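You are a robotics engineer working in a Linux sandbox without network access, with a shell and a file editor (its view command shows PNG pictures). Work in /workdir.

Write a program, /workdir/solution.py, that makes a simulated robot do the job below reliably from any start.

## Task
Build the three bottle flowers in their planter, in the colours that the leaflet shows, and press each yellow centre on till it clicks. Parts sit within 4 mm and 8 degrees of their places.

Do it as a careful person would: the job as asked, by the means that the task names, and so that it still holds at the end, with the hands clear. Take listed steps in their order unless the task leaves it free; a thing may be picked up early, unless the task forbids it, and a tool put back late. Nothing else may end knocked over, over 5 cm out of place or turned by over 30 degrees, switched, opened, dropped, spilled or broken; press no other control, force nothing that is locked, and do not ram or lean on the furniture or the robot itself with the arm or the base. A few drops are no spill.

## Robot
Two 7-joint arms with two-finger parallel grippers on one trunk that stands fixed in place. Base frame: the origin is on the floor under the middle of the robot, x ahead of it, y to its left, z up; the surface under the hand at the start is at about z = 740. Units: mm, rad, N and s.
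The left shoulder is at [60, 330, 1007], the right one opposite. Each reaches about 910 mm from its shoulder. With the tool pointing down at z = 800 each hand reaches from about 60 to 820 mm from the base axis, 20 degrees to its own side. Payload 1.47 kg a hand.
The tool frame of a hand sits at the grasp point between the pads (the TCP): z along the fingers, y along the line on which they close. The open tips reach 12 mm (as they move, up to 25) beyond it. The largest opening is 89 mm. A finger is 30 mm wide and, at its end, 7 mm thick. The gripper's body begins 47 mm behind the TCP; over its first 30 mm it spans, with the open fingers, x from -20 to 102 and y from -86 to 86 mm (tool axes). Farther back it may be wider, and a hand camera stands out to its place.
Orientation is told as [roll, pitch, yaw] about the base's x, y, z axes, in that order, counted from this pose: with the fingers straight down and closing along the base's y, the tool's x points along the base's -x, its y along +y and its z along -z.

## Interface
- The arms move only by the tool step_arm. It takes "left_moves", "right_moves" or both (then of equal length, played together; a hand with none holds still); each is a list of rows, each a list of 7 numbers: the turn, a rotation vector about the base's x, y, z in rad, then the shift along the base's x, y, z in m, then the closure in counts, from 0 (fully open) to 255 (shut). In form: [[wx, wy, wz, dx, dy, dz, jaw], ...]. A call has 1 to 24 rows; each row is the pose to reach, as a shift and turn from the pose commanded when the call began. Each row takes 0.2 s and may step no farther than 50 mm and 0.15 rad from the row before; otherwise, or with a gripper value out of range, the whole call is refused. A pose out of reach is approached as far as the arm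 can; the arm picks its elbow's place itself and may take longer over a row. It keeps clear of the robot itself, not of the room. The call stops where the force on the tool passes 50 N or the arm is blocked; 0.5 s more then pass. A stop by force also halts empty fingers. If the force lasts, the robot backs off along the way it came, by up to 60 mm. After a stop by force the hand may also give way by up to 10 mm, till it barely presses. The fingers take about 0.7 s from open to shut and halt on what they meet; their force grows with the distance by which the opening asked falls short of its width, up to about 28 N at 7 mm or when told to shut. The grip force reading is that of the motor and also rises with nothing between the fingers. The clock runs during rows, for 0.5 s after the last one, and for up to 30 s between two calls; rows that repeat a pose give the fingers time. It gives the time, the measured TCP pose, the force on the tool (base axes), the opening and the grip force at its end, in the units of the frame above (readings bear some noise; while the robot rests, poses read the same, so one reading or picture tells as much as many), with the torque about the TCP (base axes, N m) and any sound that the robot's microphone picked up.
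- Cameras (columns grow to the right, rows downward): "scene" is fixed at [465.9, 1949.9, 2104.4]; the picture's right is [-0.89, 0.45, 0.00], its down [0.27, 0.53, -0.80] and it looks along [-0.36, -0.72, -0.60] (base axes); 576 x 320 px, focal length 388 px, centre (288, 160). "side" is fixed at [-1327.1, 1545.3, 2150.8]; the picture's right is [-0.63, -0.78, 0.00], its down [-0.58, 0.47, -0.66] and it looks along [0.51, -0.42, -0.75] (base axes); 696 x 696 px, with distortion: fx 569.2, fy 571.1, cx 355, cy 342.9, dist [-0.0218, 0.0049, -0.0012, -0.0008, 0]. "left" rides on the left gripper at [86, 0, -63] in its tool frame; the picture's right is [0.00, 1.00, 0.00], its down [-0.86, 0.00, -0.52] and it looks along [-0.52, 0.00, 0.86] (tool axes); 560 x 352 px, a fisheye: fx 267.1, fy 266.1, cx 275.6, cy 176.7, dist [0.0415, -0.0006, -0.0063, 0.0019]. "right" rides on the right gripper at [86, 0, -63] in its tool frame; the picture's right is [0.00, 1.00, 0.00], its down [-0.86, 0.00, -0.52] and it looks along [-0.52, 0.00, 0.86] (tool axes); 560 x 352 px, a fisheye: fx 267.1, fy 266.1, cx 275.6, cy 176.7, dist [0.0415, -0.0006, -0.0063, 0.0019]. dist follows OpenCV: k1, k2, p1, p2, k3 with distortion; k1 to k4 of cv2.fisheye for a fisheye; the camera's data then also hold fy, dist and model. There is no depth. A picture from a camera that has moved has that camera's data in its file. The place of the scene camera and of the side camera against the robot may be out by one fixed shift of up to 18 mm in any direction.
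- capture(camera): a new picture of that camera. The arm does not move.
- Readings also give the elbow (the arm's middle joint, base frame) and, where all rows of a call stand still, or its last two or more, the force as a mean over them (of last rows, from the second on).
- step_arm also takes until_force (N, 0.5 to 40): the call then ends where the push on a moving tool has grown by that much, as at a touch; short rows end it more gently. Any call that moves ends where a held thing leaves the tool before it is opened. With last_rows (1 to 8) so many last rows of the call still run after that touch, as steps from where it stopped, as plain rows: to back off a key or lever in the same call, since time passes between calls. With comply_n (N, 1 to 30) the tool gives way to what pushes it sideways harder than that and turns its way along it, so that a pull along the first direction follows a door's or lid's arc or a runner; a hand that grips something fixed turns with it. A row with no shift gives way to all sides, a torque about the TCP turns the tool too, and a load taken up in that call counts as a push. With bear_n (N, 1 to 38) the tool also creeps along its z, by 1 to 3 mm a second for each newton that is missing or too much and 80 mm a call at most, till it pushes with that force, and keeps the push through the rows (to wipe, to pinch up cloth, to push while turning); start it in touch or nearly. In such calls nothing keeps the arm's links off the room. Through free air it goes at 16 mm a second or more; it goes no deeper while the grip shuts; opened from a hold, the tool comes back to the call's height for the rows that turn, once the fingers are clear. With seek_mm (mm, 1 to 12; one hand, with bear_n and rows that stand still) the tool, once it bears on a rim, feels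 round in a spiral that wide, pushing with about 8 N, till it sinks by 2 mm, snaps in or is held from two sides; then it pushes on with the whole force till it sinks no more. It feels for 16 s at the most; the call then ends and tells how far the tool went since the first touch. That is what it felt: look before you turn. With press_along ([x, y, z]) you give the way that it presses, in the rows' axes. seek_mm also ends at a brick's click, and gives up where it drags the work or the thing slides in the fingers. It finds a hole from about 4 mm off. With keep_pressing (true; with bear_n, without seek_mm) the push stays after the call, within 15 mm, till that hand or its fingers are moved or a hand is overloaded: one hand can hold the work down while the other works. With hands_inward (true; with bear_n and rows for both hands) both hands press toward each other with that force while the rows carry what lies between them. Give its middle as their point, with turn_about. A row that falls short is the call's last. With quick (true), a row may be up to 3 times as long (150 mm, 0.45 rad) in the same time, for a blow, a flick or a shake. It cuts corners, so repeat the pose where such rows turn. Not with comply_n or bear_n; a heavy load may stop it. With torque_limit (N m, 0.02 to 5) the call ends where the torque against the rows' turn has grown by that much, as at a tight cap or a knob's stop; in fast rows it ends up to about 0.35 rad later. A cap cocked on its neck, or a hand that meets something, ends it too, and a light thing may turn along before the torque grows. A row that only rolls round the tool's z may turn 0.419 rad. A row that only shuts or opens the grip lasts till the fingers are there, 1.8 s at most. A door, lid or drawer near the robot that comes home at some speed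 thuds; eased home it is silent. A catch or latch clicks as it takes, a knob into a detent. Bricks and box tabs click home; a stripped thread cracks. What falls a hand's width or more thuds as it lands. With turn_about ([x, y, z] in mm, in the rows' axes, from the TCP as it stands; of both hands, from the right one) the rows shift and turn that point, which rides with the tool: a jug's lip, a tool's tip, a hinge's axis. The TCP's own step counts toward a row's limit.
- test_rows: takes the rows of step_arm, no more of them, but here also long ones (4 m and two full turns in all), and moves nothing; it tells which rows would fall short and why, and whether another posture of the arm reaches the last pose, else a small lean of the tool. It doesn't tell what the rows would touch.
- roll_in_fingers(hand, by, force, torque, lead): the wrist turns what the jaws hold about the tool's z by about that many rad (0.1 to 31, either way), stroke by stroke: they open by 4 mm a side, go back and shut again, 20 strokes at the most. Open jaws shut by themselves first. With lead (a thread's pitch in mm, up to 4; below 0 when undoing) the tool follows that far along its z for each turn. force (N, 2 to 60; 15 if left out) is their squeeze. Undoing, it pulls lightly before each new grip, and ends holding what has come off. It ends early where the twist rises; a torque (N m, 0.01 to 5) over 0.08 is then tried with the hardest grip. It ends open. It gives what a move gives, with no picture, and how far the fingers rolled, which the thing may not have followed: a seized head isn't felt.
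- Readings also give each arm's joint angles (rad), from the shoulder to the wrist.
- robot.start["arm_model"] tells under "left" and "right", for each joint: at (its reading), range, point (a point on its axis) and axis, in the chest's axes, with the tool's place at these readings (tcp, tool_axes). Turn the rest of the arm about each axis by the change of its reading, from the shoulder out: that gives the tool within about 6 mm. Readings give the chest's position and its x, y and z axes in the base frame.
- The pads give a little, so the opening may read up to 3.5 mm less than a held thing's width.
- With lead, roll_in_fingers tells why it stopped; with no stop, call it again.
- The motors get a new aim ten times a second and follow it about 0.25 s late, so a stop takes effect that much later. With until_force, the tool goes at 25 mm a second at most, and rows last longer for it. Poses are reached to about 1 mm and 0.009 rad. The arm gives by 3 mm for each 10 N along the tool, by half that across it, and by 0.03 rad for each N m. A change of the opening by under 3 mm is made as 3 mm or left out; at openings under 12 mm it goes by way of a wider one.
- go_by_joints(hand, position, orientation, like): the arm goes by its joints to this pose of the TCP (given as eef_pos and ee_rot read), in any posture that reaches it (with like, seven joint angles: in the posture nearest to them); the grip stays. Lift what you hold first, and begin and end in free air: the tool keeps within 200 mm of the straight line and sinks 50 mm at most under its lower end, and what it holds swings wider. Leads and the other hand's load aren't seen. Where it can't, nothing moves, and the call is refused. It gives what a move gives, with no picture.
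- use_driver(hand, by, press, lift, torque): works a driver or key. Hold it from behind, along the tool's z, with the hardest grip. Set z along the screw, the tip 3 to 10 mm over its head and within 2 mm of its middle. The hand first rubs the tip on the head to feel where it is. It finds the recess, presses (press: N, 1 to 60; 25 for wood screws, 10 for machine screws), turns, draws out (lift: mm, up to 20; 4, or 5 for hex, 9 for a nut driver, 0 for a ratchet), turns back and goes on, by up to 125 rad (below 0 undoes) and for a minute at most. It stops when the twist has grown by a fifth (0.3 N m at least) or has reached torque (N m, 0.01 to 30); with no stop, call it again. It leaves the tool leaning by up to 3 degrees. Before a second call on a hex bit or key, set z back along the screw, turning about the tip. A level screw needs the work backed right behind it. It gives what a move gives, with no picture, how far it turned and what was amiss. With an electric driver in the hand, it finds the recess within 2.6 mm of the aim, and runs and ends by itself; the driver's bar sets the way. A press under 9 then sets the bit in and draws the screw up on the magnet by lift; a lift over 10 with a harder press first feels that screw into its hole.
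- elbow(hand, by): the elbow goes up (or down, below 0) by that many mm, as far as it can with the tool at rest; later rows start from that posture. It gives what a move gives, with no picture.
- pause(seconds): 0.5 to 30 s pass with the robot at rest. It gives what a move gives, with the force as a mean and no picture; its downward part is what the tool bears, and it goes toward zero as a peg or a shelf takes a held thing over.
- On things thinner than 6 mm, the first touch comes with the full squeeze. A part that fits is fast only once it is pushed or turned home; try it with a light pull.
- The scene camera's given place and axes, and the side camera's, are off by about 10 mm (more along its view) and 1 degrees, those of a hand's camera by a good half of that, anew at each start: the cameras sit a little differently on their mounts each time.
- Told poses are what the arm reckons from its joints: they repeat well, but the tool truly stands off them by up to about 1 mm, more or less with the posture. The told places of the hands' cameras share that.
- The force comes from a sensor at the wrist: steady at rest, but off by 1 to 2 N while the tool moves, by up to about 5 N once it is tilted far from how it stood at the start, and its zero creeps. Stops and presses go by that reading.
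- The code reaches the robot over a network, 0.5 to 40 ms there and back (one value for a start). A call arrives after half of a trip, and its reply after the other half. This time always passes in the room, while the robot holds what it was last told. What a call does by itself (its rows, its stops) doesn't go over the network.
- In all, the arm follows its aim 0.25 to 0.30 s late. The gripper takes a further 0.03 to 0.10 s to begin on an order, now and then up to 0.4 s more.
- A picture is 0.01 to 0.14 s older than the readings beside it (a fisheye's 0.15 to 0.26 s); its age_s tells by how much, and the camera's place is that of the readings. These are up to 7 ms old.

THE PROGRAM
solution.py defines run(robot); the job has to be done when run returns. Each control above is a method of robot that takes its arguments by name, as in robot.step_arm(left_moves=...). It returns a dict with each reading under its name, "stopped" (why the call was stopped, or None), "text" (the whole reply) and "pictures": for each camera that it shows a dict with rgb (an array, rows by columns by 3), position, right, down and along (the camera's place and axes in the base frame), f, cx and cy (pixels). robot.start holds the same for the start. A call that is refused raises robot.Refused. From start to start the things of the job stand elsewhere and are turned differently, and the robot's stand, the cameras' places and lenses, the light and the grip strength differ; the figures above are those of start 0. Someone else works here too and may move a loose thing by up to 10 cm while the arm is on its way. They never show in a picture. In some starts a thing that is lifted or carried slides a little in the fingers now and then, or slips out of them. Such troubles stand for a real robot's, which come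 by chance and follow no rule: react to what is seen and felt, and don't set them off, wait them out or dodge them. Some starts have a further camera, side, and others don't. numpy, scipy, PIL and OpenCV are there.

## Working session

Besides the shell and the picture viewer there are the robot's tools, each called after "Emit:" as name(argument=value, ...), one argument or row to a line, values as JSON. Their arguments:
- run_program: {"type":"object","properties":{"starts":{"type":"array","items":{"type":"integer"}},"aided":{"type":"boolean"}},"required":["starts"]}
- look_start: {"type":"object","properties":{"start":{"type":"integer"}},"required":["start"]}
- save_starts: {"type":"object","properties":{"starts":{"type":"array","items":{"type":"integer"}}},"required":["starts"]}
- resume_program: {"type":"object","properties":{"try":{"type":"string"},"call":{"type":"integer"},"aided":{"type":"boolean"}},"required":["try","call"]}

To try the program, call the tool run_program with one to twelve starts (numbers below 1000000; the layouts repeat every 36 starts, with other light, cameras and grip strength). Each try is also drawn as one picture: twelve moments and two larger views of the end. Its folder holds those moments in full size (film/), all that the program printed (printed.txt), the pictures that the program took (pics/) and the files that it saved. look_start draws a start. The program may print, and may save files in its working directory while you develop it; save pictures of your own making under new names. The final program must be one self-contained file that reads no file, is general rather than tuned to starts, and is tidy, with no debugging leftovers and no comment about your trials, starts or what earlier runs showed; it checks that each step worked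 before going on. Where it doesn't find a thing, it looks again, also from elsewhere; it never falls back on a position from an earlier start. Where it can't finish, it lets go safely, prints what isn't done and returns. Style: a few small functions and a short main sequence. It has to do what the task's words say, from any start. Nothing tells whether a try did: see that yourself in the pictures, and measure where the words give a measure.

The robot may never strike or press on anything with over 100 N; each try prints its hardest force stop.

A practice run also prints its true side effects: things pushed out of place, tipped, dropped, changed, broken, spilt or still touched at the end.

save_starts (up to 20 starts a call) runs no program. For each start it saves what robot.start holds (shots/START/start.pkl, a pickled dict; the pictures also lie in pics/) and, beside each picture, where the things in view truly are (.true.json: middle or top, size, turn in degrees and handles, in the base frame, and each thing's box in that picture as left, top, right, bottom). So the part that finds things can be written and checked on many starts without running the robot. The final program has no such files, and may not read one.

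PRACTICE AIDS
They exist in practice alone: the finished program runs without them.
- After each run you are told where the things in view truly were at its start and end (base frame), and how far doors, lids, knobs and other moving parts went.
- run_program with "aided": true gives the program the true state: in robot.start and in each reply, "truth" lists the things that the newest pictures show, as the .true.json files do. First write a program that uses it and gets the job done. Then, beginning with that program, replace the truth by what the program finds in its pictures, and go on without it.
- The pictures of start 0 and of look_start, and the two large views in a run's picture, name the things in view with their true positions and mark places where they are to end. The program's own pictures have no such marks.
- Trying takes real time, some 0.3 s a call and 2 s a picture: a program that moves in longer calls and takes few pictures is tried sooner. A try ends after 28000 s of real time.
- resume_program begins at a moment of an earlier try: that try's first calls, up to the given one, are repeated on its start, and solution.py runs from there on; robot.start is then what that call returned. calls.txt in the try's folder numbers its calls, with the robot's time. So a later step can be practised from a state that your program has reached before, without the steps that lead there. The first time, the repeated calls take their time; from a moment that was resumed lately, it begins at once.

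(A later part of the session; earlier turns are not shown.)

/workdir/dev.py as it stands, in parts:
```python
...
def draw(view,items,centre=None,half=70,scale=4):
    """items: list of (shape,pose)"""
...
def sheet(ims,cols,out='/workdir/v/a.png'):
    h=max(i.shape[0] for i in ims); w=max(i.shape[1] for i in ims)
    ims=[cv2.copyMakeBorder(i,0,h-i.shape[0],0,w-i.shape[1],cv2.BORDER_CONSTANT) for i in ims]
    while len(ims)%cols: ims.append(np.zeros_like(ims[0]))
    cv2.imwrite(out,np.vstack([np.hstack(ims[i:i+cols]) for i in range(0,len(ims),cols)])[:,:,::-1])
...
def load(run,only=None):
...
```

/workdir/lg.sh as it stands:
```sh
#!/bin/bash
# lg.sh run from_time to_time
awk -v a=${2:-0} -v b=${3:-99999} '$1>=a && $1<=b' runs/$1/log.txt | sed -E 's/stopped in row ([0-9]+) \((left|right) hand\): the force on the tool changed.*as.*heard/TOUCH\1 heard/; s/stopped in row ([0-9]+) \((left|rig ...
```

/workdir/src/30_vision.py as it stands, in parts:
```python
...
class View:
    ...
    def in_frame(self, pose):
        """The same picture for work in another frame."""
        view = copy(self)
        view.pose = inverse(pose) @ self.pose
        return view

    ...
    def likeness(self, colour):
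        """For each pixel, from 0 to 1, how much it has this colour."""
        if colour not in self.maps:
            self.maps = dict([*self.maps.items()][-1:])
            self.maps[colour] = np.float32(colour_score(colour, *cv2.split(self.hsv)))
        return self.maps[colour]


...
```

Emit:
run_program(
  starts=[56,57,58,59,60,61,62],
)

```text
start 56: the program ran to its end; ended at 899 s after 520 calls; force stops 0; side effects: none; picture: runs/019_start56/film.png
truly, at the start (base frame, mm): plaster planter middle [453.0, 44.0, 780.0], turned -86.0 degrees; flower stem middle [355.0, -345.0, 826.0], turned -90.0 degrees; leaf sleeve middle [348.0, -263.0, 787.0], turned -90.0 degrees; large petal ring middle [359.0, 270.0, 758.0], turned -169.0 degrees; small petal ring middle [335.0, 47.0, 749.0], turned -138.0 degrees; flower stem middle [440.0, -345.0, 826.0], turned -90.0 degrees; leaf sleeve middle [440.0, -263.0, 787.0], turned -90.0 degrees; large petal ring middle [291.0, 383.0, 759.0], turned 167.0 degrees; small petal ring middle [292.0, 179.0, 749.0], turned -78.0 degrees; flower stem middle [525.0, -345.0, 826.0], turned -90.0 degrees; leaf sleeve middle [532.0, -263.0, 787.0], turned -90.0 degrees; large petal ring middle [605.0, 563.0, 749.0], turned -94.0 degrees; small petal ring middle [622.0, 440.0, 749.0], turned -8.0 degrees; flower centre middle [371.0, -62.0, 747.0], turned 106.0 degrees; flower centre middle [264.0, -310.0, 747.0], turned 161.0 degrees; flower centre middle [740.0, -257.0, 747.0], turned 76.0 degrees
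truly, at the end (base frame, mm): plaster planter middle [453.0, 44.0, 780.0], turned -86.0 degrees; flower stem middle [458.0, -50.0, 833.0], turned -27.0 degrees; leaf sleeve middle [447.0, 137.0, 838.0], turned -60.0 degrees; large petal ring middle [446.0, 139.0, 885.0], turned 155.0 degrees; small petal ring middle [447.0, 138.0, 904.0], turned -55.0 degrees; flower stem middle [453.0, 44.0, 867.0], turned -55.0 degrees; leaf sleeve middle [459.0, -51.0, 824.0], turned -61.0 degrees; large petal ring middle [453.0, 44.0, 905.0], turned -86.0 degrees; small petal ring middle [452.0, 43.0, 924.0], turned -130.0 degrees; flower stem middle [447.0, 138.0, 847.0], turned -46.0 degrees; leaf sleeve middle [453.0, 43.0, 858.0], turned -61.0 degrees; large petal ring middle [458.0, -50.0, 871.0], turned 94.0 degrees; small petal ring middle [459.0, -51.0, 890.0], turned -57.0 degrees; flower centre middle [453.0, 44.0, 941.0], turned 110.0 degrees; flower centre middle [458.0, -50.0, 907.0], turned 161.0 degrees; flower centre middle [446.0, 139.0, 921.0], turned 87.0 degrees
All three flowers are built.
real 1436 cpu 95 pics 119

start 57: the program ran to its end; ended at 927 s after 518 calls; force stops 0; side effects: none; picture: runs/019_start57/film.png
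truly, at the start (base frame, mm): plaster planter middle [638.0, 3.0, 780.0], turned -91.0 degrees; flower stem middle [585.0, -427.0, 826.0], turned -82.0 degrees; leaf sleeve middle [567.0, -347.0, 787.0], turned -82.0 degrees; large petal ring middle [898.0, 312.0, 749.0], turned 94.0 degrees; small petal ring middle [472.0, 61.0, 749.0], turned 108.0 degrees; flower stem middle [670.0, -414.0, 826.0], turned -82.0 degrees; leaf sleeve middle [658.0, -333.0, 787.0], turned -82.0 degrees; large petal ring middle [504.0, 184.0, 758.0], turned -72.0 degrees; small petal ring middle [540.0, -44.0, 749.0], turned 40.0 degrees; flower stem middle [754.0, -402.0, 826.0], turned -82.0 degrees; leaf sleeve middle [749.0, -320.0, 787.0], turned -82.0 degrees; large petal ring middle [747.0, 33.0, 749.0], turned 166.0 degrees; small petal ring middle [727.0, 298.0, 758.0], turned 100.0 degrees; flower centre middle [612.0, -468.0, 752.0], turned -168.0 degrees; flower centre middle [657.0, -154.0, 747.0], turned 92.0 degrees; flower centre middle [475.0, -116.0, 747.0], turned 162.0 degrees
truly, at the end (base frame, mm): plaster planter middle [638.0, 3.0, 780.0], turned -91.0 degrees; flower stem middle [637.0, -91.0, 833.0], turned -73.0 degrees; leaf sleeve middle [637.0, -91.0, 824.0], turned -65.0 degrees; large petal ring middle [640.0, 97.0, 885.0], turned 34.0 degrees; small petal ring middle [642.0, 98.0, 904.0], turned 19.0 degrees; flower stem middle [638.0, 4.0, 867.0], turned -59.0 degrees; leaf sleeve middle [639.0, 3.0, 858.0], turned -66.0 degrees; large petal ring middle [638.0, 3.0, 905.0], turned -31.0 degrees; small petal ring middle [636.0, 4.0, 924.0], turned 155.0 degrees; flower stem middle [640.0, 97.0, 847.0], turned -23.0 degrees; leaf sleeve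 middle [640.0, 97.0, 838.0], turned -65.0 degrees; large petal ring middle [637.0, -91.0, 871.0], turned 150.0 degrees; small petal ring middle [638.0, -89.0, 890.0], turned 84.0 degrees; flower centre middle [638.0, 3.0, 941.0], turned -94.0 degrees; flower centre middle [637.0, -91.0, 907.0], turned 107.0 degrees; flower centre middle [640.0, 97.0, 921.0], turned 156.0 degrees
All three flowers are built.
real 1393 cpu 89 pics 125

start 58: the program ran to its end; ended at 1013 s after 581 calls; force stops 0; side effects: none; picture: runs/019_start58/film.png
truly, at the start (base frame, mm): plaster planter middle [478.0, 126.0, 780.0], turned -86.0 degrees; flower stem middle [439.0, -280.0, 826.0], turned -87.0 degrees; leaf sleeve middle [427.0, -199.0, 787.0], turned -87.0 degrees; large petal ring middle [605.0, 621.0, 749.0], turned -104.0 degrees; small petal ring middle [574.0, 199.0, 749.0], turned 107.0 degrees; flower stem middle [524.0, -275.0, 826.0], turned -87.0 degrees; leaf sleeve middle [519.0, -194.0, 787.0], turned -87.0 degrees; large petal ring middle [362.0, 532.0, 758.0], turned 74.0 degrees; small petal ring middle [367.0, 116.0, 749.0], turned 8.0 degrees; flower stem middle [609.0, -270.0, 826.0], turned -87.0 degrees; leaf sleeve middle [611.0, -188.0, 787.0], turned -87.0 degrees; large petal ring middle [759.0, 446.0, 749.0], turned -111.0 degrees; small petal ring middle [577.0, 307.0, 758.0], turned 114.0 degrees; flower centre middle [527.0, -475.0, 747.0], turned -146.0 degrees; flower centre middle [340.0, -310.0, 747.0], turned 1.0 degrees; flower centre middle [426.0, -76.0, 756.0], turned -135.0 degrees
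truly, at the end (base frame, mm): plaster planter middle [478.0, 126.0, 780.0], turned -86.0 degrees; flower stem middle [484.0, 32.0, 833.0], turned -83.0 degrees; leaf sleeve middle [471.0, 219.0, 838.0], turned -61.0 degrees; large petal ring middle [471.0, 220.0, 885.0], turned 154.0 degrees; small petal ring middle [469.0, 220.0, 904.0], turned 160.0 degrees; flower stem middle [478.0, 126.0, 867.0], turned -86.0 degrees; leaf sleeve middle [478.0, 125.0, 858.0], turned -64.0 degrees; large petal ring middle [478.0, 127.0, 905.0], turned -28.0 degrees; small petal ring middle [478.0, 125.0, 924.0], turned -60.0 degrees; flower stem middle [471.0, 220.0, 847.0], turned -41.0 degrees; leaf sleeve middle [485.0, 32.0, 824.0], turned -61.0 degrees; large petal ring middle [485.0, 32.0, 871.0], turned 154.0 degrees; small petal ring middle [484.0, 34.0, 890.0], turned 85.0 degrees; flower centre middle [484.0, 32.0, 907.0], turned -157.0 degrees; flower centre middle [714.0, -83.0, 747.0], turned 18.0 degrees; flower centre middle [478.0, 126.0, 941.0], turned -146.0 degrees
Going on after a setback: the fingers missed the purple large ring
  826 . . . l [470.9 127.2 955.6] h4 l44 F [ 0.4 -1.8  1.1] w 41.0 elb14 j6 0.5  heard: thud
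Going on after a setback: the yellow centre is not on its flower
Stopped: the yellow centre is out of reach
Not in place: yellow centre
real 1599 cpu 153 pics 139

start 59: the program ran to its end; ended at 1024 s after 571 calls; force stops 0; side effects: none; picture: runs/019_start59/film.png
truly, at the start (base frame, mm): plaster planter middle [640.0, 100.0, 780.0], turned -90.0 degrees; flower stem middle [574.0, -314.0, 826.0], turned -90.0 degrees; leaf sleeve middle [568.0, -232.0, 787.0], turned -90.0 degrees; large petal ring middle [686.0, 481.0, 759.0], turned 123.0 degrees; small petal ring middle [733.0, 215.0, 749.0], turned 34.0 degrees; flower stem middle [659.0, -314.0, 826.0], turned -90.0 degrees; leaf sleeve middle [660.0, -232.0, 787.0], turned -90.0 degrees; large petal ring middle [520.0, 230.0, 749.0], turned 58.0 degrees; small petal ring middle [739.0, 132.0, 749.0], turned 91.0 degrees; flower stem middle [744.0, -314.0, 826.0], turned -90.0 degrees; leaf sleeve middle [752.0, -232.0, 787.0], turned -90.0 degrees; large petal ring middle [494.0, 543.0, 753.0], turned 0.0 degrees; small petal ring middle [581.0, 438.0, 758.0], turned -103.0 degrees; flower centre middle [560.0, 7.0, 747.0], turned 78.0 degrees; flower centre middle [787.0, -16.0, 747.0], turned 15.0 degrees; flower centre middle [487.0, -15.0, 747.0], turned -155.0 degrees
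truly, at the end (base frame, mm): plaster planter middle [640.0, 100.0, 780.0], turned -90.0 degrees; flower stem middle [640.0, 194.0, 847.0], turned -81.0 degrees; leaf sleeve middle [641.0, 193.0, 838.0], turned -64.0 degrees; large petal ring middle [641.0, 195.0, 885.0], turned 151.0 degrees; small petal ring middle [641.0, 196.0, 904.0], turned 85.0 degrees; flower stem middle [640.0, 6.0, 833.0], turned -75.0 degrees; leaf sleeve middle [640.0, 5.0, 824.0], turned -66.0 degrees; large petal ring middle [640.0, 101.0, 905.0], turned 149.0 degrees; small petal ring middle [640.0, 103.0, 924.0], turned 82.0 degrees; leaf sleeve middle [640.0, 99.0, 858.0], turned -64.0 degrees; large petal ring middle [640.0, 7.0, 871.0], turned 149.0 degrees; small petal ring middle [639.0, 6.0, 890.0], turned -134.0 degrees; flower centre middle [640.0, 7.0, 907.0], turned 160.0 degrees; flower centre middle [640.0, 101.0, 941.0], turned 19.0 degrees; flower centre middle [640.0, 194.0, 921.0], turned -160.0 degrees
Going on after a setback: the fingers missed the pink large ring
All three flowers are built.
real 1586 cpu 106 pics 133

start 60: the program ran to its end; ended at 891 s after 502 calls; force stops 0; side effects: none; picture: runs/019_start60/film.png
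truly, at the start (base frame, mm): plaster planter middle [528.0, 21.0, 780.0], turned -85.0 degrees; flower stem middle [444.0, -399.0, 826.0], turned -87.0 degrees; leaf sleeve middle [433.0, -317.0, 787.0], turned -87.0 degrees; large petal ring middle [642.0, 15.0, 749.0], turned -69.0 degrees; small petal ring middle [540.0, 415.0, 759.0], turned -74.0 degrees; flower stem middle [529.0, -395.0, 826.0], turned -87.0 degrees; leaf sleeve middle [525.0, -313.0, 787.0], turned -87.0 degrees; large petal ring middle [435.0, 484.0, 749.0], turned 159.0 degrees; small petal ring middle [449.0, 298.0, 758.0], turned 143.0 degrees; flower stem middle [614.0, -391.0, 826.0], turned -87.0 degrees; leaf sleeve middle [617.0, -308.0, 787.0], turned -87.0 degrees; large petal ring middle [408.0, 124.0, 749.0], turned -91.0 degrees; small petal ring middle [538.0, 258.0, 758.0], turned -92.0 degrees; flower centre middle [758.0, -322.0, 747.0], turned 6.0 degrees; flower centre middle [659.0, -114.0, 747.0], turned 99.0 degrees; flower centre middle [435.0, -164.0, 752.0], turned -139.0 degrees
truly, at the end (base frame, mm): plaster planter middle [528.0, 21.0, 780.0], turned -85.0 degrees; flower stem middle [537.0, -73.0, 833.0], turned -61.0 degrees; leaf sleeve middle [529.0, 20.0, 858.0], turned -59.0 degrees; large petal ring middle [521.0, 115.0, 885.0], turned -25.0 degrees; small petal ring middle [521.0, 114.0, 904.0], turned -54.0 degrees; flower stem middle [520.0, 114.0, 847.0], turned -48.0 degrees; leaf sleeve middle [521.0, 114.0, 838.0], turned -60.0 degrees; large petal ring middle [529.0, 21.0, 905.0], turned 96.0 degrees; small petal ring middle [527.0, 22.0, 924.0], turned 161.0 degrees; flower stem middle [528.0, 21.0, 867.0], turned -66.0 degrees; leaf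 sleeve middle [537.0, -74.0, 824.0], turned -61.0 degrees; large petal ring middle [537.0, -74.0, 871.0], turned 154.0 degrees; small petal ring middle [538.0, -75.0, 890.0], turned -56.0 degrees; flower centre middle [528.0, 21.0, 941.0], turned 11.0 degrees; flower centre middle [537.0, -73.0, 907.0], turned 84.0 degrees; flower centre middle [520.0, 114.0, 921.0], turned -139.0 degrees
Going on after a setback: the fingers missed the pink large ring
All three flowers are built.
real 1361 cpu 110 pics 127

start 61: the program ran to its end; ended at 921 s after 517 calls; force stops 0; side effects: none; picture: runs/019_start61/film.png
truly, at the start (base frame, mm): plaster planter middle [547.0, -69.0, 780.0], turned -88.0 degrees; flower stem middle [479.0, -464.0, 826.0], turned -89.0 degrees; leaf sleeve middle [472.0, -382.0, 787.0], turned -89.0 degrees; large petal ring middle [820.0, 337.0, 749.0], turned 168.0 degrees; small petal ring middle [722.0, 248.0, 753.0], turned -85.0 degrees; flower stem middle [564.0, -463.0, 826.0], turned -89.0 degrees; leaf sleeve middle [564.0, -381.0, 787.0], turned -89.0 degrees; large petal ring middle [617.0, 197.0, 758.0], turned 7.0 degrees; small petal ring middle [653.0, -68.0, 749.0], turned 85.0 degrees; flower stem middle [649.0, -462.0, 826.0], turned -89.0 degrees; leaf sleeve middle [656.0, -380.0, 787.0], turned -89.0 degrees; large petal ring middle [636.0, 436.0, 749.0], turned -34.0 degrees; small petal ring middle [398.0, 37.0, 749.0], turned 149.0 degrees; flower centre middle [575.0, -497.0, 756.0], turned 177.0 degrees; flower centre middle [654.0, 25.0, 747.0], turned 22.0 degrees; flower centre middle [693.0, -155.0, 747.0], turned -139.0 degrees
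truly, at the end (base frame, mm): plaster planter middle [547.0, -69.0, 780.0], turned -88.0 degrees; flower stem middle [551.0, -163.0, 833.0], turned -70.0 degrees; leaf sleeve middle [544.0, 24.0, 838.0], turned -64.0 degrees; large petal ring middle [543.0, 25.0, 885.0], turned 91.0 degrees; small petal ring middle [545.0, 24.0, 904.0], turned -61.0 degrees; flower stem middle [547.0, -69.0, 867.0], turned -101.0 degrees; leaf sleeve middle [547.0, -69.0, 858.0], turned -63.0 degrees; large petal ring middle [548.0, -69.0, 905.0], turned -28.0 degrees; small petal ring middle [548.0, -70.0, 924.0], turned -58.0 degrees; flower stem middle [543.0, 25.0, 847.0], turned -78.0 degrees; leaf sleeve middle [551.0, -164.0, 824.0], turned -62.0 degrees; large petal ring middle [551.0, -163.0, 871.0], turned -88.0 degrees; small petal ring middle [550.0, -164.0, 890.0], turned -130.0 degrees; flower centre middle [543.0, 25.0, 921.0], turned -125.0 degrees; flower centre middle [551.0, -163.0, 907.0], turned 8.0 degrees; flower centre middle [547.0, -68.0, 941.0], turned -165.0 degrees
Going on after a setback: the fingers missed the yellow centre
All three flowers are built.
real 1396 cpu 113 pics 127

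start 62: the program ran to its end; ended at 920 s after 519 calls; force stops 0; side effects: none; picture: runs/019_start62/film.png
truly, at the start (base frame, mm): plaster planter middle [590.0, -32.0, 780.0], turned -88.0 degrees; flower stem middle [539.0, -457.0, 826.0], turned -85.0 degrees; leaf sleeve middle [525.0, -376.0, 787.0], turned -85.0 degrees; large petal ring middle [617.0, 395.0, 758.0], turned -169.0 degrees; small petal ring middle [412.0, 230.0, 749.0], turned -158.0 degrees; flower stem middle [624.0, -449.0, 826.0], turned -85.0 degrees; leaf sleeve middle [616.0, -368.0, 787.0], turned -85.0 degrees; large petal ring middle [527.0, 271.0, 758.0], turned -130.0 degrees; small petal ring middle [745.0, 410.0, 749.0], turned 74.0 degrees; flower stem middle [708.0, -442.0, 826.0], turned -85.0 degrees; leaf sleeve middle [708.0, -360.0, 787.0], turned -85.0 degrees; large petal ring middle [467.0, 92.0, 749.0], turned -148.0 degrees; small petal ring middle [691.0, 43.0, 749.0], turned -164.0 degrees; flower centre middle [733.0, -100.0, 747.0], turned -30.0 degrees; flower centre middle [428.0, -346.0, 747.0], turned 156.0 degrees; flower centre middle [581.0, -270.0, 756.0], turned -137.0 degrees
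truly, at the end (base frame, mm): plaster planter middle [590.0, -32.0, 780.0], turned -88.0 degrees; flower stem middle [593.0, -126.0, 833.0], turned -62.0 degrees; leaf sleeve middle [590.0, -33.0, 858.0], turned -64.0 degrees; large petal ring middle [588.0, 62.0, 885.0], turned 152.0 degrees; small petal ring middle [586.0, 63.0, 904.0], turned 157.0 degrees; flower stem middle [587.0, 62.0, 847.0], turned -72.0 degrees; leaf sleeve middle [593.0, -127.0, 824.0], turned -63.0 degrees; large petal ring middle [591.0, -32.0, 905.0], turned 150.0 degrees; small petal ring middle [592.0, -32.0, 924.0], turned 13.0 degrees; flower stem middle [590.0, -32.0, 867.0], turned -82.0 degrees; leaf sleeve middle [588.0, 61.0, 838.0], turned -64.0 degrees; large petal ring middle [593.0, -126.0, 871.0], turned -89.0 degrees; small petal ring middle [592.0, -125.0, 890.0], turned 157.0 degrees; flower centre middle [587.0, 62.0, 921.0], turned -27.0 degrees; flower centre middle [593.0, -126.0, 907.0], turned -154.0 degrees; flower centre middle [590.0, -33.0, 941.0], turned -137.0 degrees
Going on after a setback: the fingers missed the yellow centre
All three flowers are built.
real 1381 cpu 104 pics 127
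```

```bash
cd /workdir; ./lg.sh 019_start58 790 905 | cut -c1-130
```

```text
 790 l [342.2 -311.9 818.7] h-42 l17 F [0.8 -0.9 0.5] w 41.0 
 790 pic 108
 790 settle ['yellow'] [340. -310.9 741.8] ax[4.8 2.6] yaw 6 d [-2.1 0.1 -0.7] share 0.90
 790 fit ['yellow'] [340. -310.9 741.8] ax[4.8 2.6] yaw 6 d [0. 0. 0.] share 0.89
 790 grip yellow centre
 793 l [340.3 -307.2 799.5] h-18 l22 F [0.5 -1. 0.4] w 41.0 
 796 l [340.1 -308.4 771.8] h-18 l22 F [0.4 -1. 0.5] w 41.0 
 797 l [340.1 -308.4 772.] h-18 l22 F [0.3 -1.1 0.8] w 27.3 
 800 l [340.4 -306.7 801.6] h-18 l22 F [0.2 -0.9 0.3] w 27.3 
 800 pic 109
 800 settle ['yellow'] [-11.5 -0.3 29.7] ax[0.5 0. -0.9] yaw -154 d [-0.8 -0.4 1.5] share 0.81
 800 fit ['yellow'] [-10.7 0.2 28.2] ax[0.4 0. -0.9] yaw -155 d [0. 0. 0.] share 0.42
 800 put_on 1
 800 bring 1
 802 l [341.3 -306.9 1005.9] h-18 l22 F [0.4 -1. 0.5] w 27.3 
 804 l [389.6 -52.5 1006.1] h-6 l25 F [0.1 -1.2 0.5] w 27.3 
 806 l [432. 162.3 1005.8] h4 l28 F [0.4 -1.2 0.7] w 27.3 
 807 l [432.3 162.6 1006.1] h4 l28 F [0.7 -0.9 0.8] w 27.3 
 807 pic 110
 807 settle ['yellow'] [-21.3 -0.3 36.5] ax[0.5 0. -0.8] yaw -155 d [-9.8 0. 6.8] share 0.62
 807 fit ['yellow'] [-11.5 -0.3 29.7] ax[0.5 0. -0.9] yaw -154 d [0. 0. 0.] share 0.44
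 808 l [431. 112.2 999.1] h4 l28 F [0.4 -1.1 0.9] w 27.3 
 810 l [431.1 112.2 991.4] h4 l28 F [0.5 -1.2 0.8] w 27.3 
 810 pic 111
 810 settle ['yellow'] [-21.5 -0.2 34.3] ax[0.7 0. -0.7] yaw -155 d [-0.2 0.1 -2.2] share 0.67
 810 fit ['yellow'] [-21.3 -0.3 36.5] ax[0.5 0. -0.8] yaw -155 d [0. 0. 0.] share 0.52
 810 fit ['yellow'] [479.2 127. 791.3] ax[0. 0.] yaw -86 d [0.4 1. -0.5] share 0.82
 810 thread 27
 811 l [464.4 124. 997.] h5 l41 F [0.3 -1.3 0.9] w 26.9 
 812 l [470.2 127. 996.9] h4 l44 F [0.1 -1.4 0.4] w 26.9 
 812 pic 112
 812 settle ['yellow'] [-20.2 -0. 33.8] ax[0.7 0. -0.7] yaw -155 d [1.3 0.2 -0.6] share 0.47
 812 fit ['yellow'] [-21.5 -0.2 34.3] ax[0.7 0. -0.7] yaw -155 d [0. 0. 0.] share 0.39
 814 l [471.9 125.8 990.2] h4 l43 F [0.2 -1.7 1.1] w 26.9 
 817 l [471.4 126.8 979.4] h4 l43 F [0.4 -1.5 0.8] w 26.9 
 817 press 22
 822 l [474.7 125.8 953.6] h4 l44 F [4. -0.8 15.5] w 26.9 
 823 l [472.2 126.8 955.2] h4 l44 F [2.6 -1.8 4.6] w 26.9 
 824 l [471.7 126.8 955.7] h4 l44 F [2.1 -1.8 2.5] w 26.9 
 824 let_go
 826 l [470.9 127.2 955.6] h4 l44 F [0.4 -1.8 1.1] w 41.0 heard: thud
 828 l [470.8 127.6 1012.5] h4 l44 F [0.4 -1.5 1.1] w 41.0 
 828 sits yellow centre
 828 pic 113
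 828 settle ['yellow'] [479.2 127. 935.3] ax[0. 0.] yaw 28 d [0. 0. 0.] share 0.00
 830 l [382.3 164.9 999.8] h20 l49 F [0.8 -1.5 1.1] w 41.0 
 831 l [381.9 165.5 963.5] h20 l48 F [0.5 -1.5 1.3] w 41.0 
 831 pic 114
 831 settle ['yellow'] [479.2 127. 935.3] ax[0. 0.] yaw 28 d [0. 0. 0.] share 0.00
 834 l [386.4 156.5 1006.6] h11 l43 F [0.6 -1.8 0.9] w 41.0 
 835 l [397.8 135.2 1006.6] h-14 l27 F [0.4 -1.5 0.7] w 41.0 
 836 l [397.6 135.4 1006.2] h-14 l27 F [0.3 -1.2 0.6] w 41.0 
 837 l [406.6 120.4 1007.] h-33 l15 F [0.6 -1. 0.5] w 41.0 
 838 l [406. 120.7 1006.3] h-33 l15 F [0.5 -1. -0.1] w 41.0 
 840 l [413. 107.5 1006.4] h-49 l6 F [0.5 -1. 0.1] w 41.0 
 840 pic 115
 840 settle ['yellow'] [479.2 127. 935.3] ax[0. 0.] yaw 28 d [0. 0. 0.] share 0.00
 840 SETBACK the yellow centre is not on its flower
 840 SETBACK the yellow centre is not on its flower
 840 SETBACK the yellow centre is not on its flower
 840 search yellow centre
 840 look_for yellow centre
 842 l [494.9 114.9 993.3] h-49 l6 F [0.9 -0.6 0.6] w 41.0 
 844 l [494.9 114.8 978.7] h-49 l6 F [0.5 -0.6 0.4] w 41.0 
 844 pic 116
 846 l [462.6 152.7 1003.3] h-17 l6 F [0.6 -0.7 0.2] w 41.0 
 848 l [419.7 204.2 1003.6] h25 l6 F [1. -0.5 0.4] w 41.0 
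 850 l [402.1 225.4 968.9] h43 l6 F [0.7 -0.6 0.4] w 41.0 
 851 l [401.7 225.3 956.3] h43 l6 F [0.8 -0.8 0.2] w 41.0 
 851 pic 117
 853 l [319.6 148.9 956.3] h43 l38 F [1. -0.9 1.1] w 41.0 
 855 l [292.6 123.3 905.8] h43 l49 F [1.2 -0.9 1.3] w 41.0 
 855 pic 118
 855 look_for yellow centre
 861 l [340.2 154.3 976.5] h29 l29 F [0.2 -0.9 0.9] w 41.0 
 862 l [361.3 167.5 976.3] h22 l20 F [0.7 -0.9 0.8] w 41.0 
 862 pic 119
 866 l [322.6 38.1 976.] h22 l45 F [0.5 -1.5 1.5] w 41.0 
 868 l [316.4 18.5 907.1] h22 l48 F [0.7 -1.2 1.3] w 41.0 
 868 pic 120
 871 l [318. 147.8 956.6] h33 l27 F [0.7 -1. 0.8] w 41.0 
 873 l [318.9 275.7 956.8] h45 l6 F [0.9 -0.9 0.2] w 41.0 
 874 l [319.2 275.9 956.7] h45 l6 F [1. -0.6 0.5] w 41.0 
 874 pic 121
 874 settle ['yellow'] [716.3 -76.6 751.1] ax[-0.6 -0.8 0.1] yaw -35 d [1.5 7.9 6.1] share 0.71
 874 look_for yellow centre
 881 l [332.8 261.1 1006.3] h44 l7 F [0.5 -0.7 0.3] w 41.0 
 883 l [433.3 148.7 1006.4] h34 l16 F [0.7 -0.8 0.5] w 41.0 
 884 l [585.2 -24.2 1007.5] h19 l29 F [0.6 -1.3 1.5] w 41.0 
 887 l [647.9 -95.3 868.4] h13 l34 F [0.5 -1.1 1.2] w 41.0 
 888 l [648. -95.7 808.3] h13 l34 F [0.3 -1.3 1.1] w 41.0 
 888 pic 122
 891 l [655.9 -155.1 779.8] h14 l49 F [0.6 -1.5 1.2] w 41.0 
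 891 pic 123
 894 l [656. -155.2 1016.6] h13 l49 F [0.7 -1.6 1.2] w 41.0 
 897 l [639.7 -91.6 1016.5] h-32 l41 F [-0.2 -0.9 0.5] w 41.0 
 898 l [623.3 -28.3 1017.9] h-78 l34 F [0.1 -1.1 -0.7] w 41.0 
 900 l [623.7 -27.8 1017.1] h-78 l34 F [0.1 -0.9 -0.4] w 41.0 
 902 l [622.5 -27.3 841.8] h-78 l34 F [0.5 -0.8 -0.4] w 41.0 
 902 pic 124
 902 settle ['yellow'] [715.8 -82.9 743.5] ax[-10.9 10.4] yaw 3 d [2.1 -0.7 -1.5] share 0.65
 902 add centre
```

View /workdir/runs/019_start58/film.png

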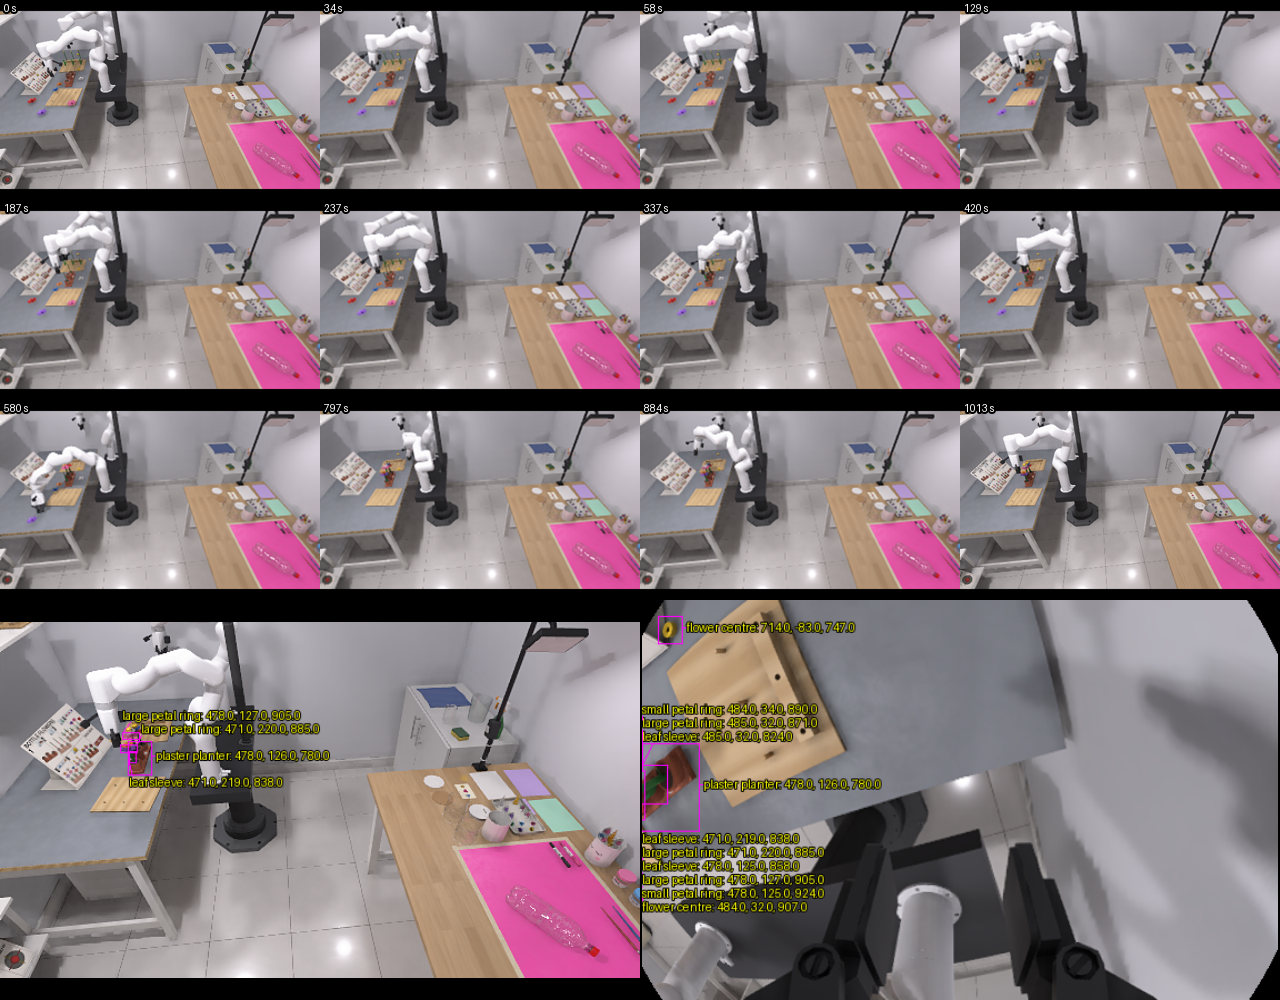

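```bash
cd /workdir; cat > heldv.py <<'P'
# heldv.py RUN kindindex colour idx... : crops of the held part
from dev import *
V=load(sys.argv[1]); ims=[]
for i in map(int,sys.argv[2:]):
    v=V[i]; h=v.in_frame(v.tool); a=draw(h,[],np.array([-8,0,25.]),55,3); w=copy(h); w.rgb=np.repeat(h.likeness('yellow')[...,None],3,2)*255
    ims.append(np.vstack([a,draw(w,[],np.array([-8,0,25.]),55,3)]))
sheet(ims,len(ims))
P
python3 heldv.py 019_start58 109 110 111 112
```

```text
(no output)
```

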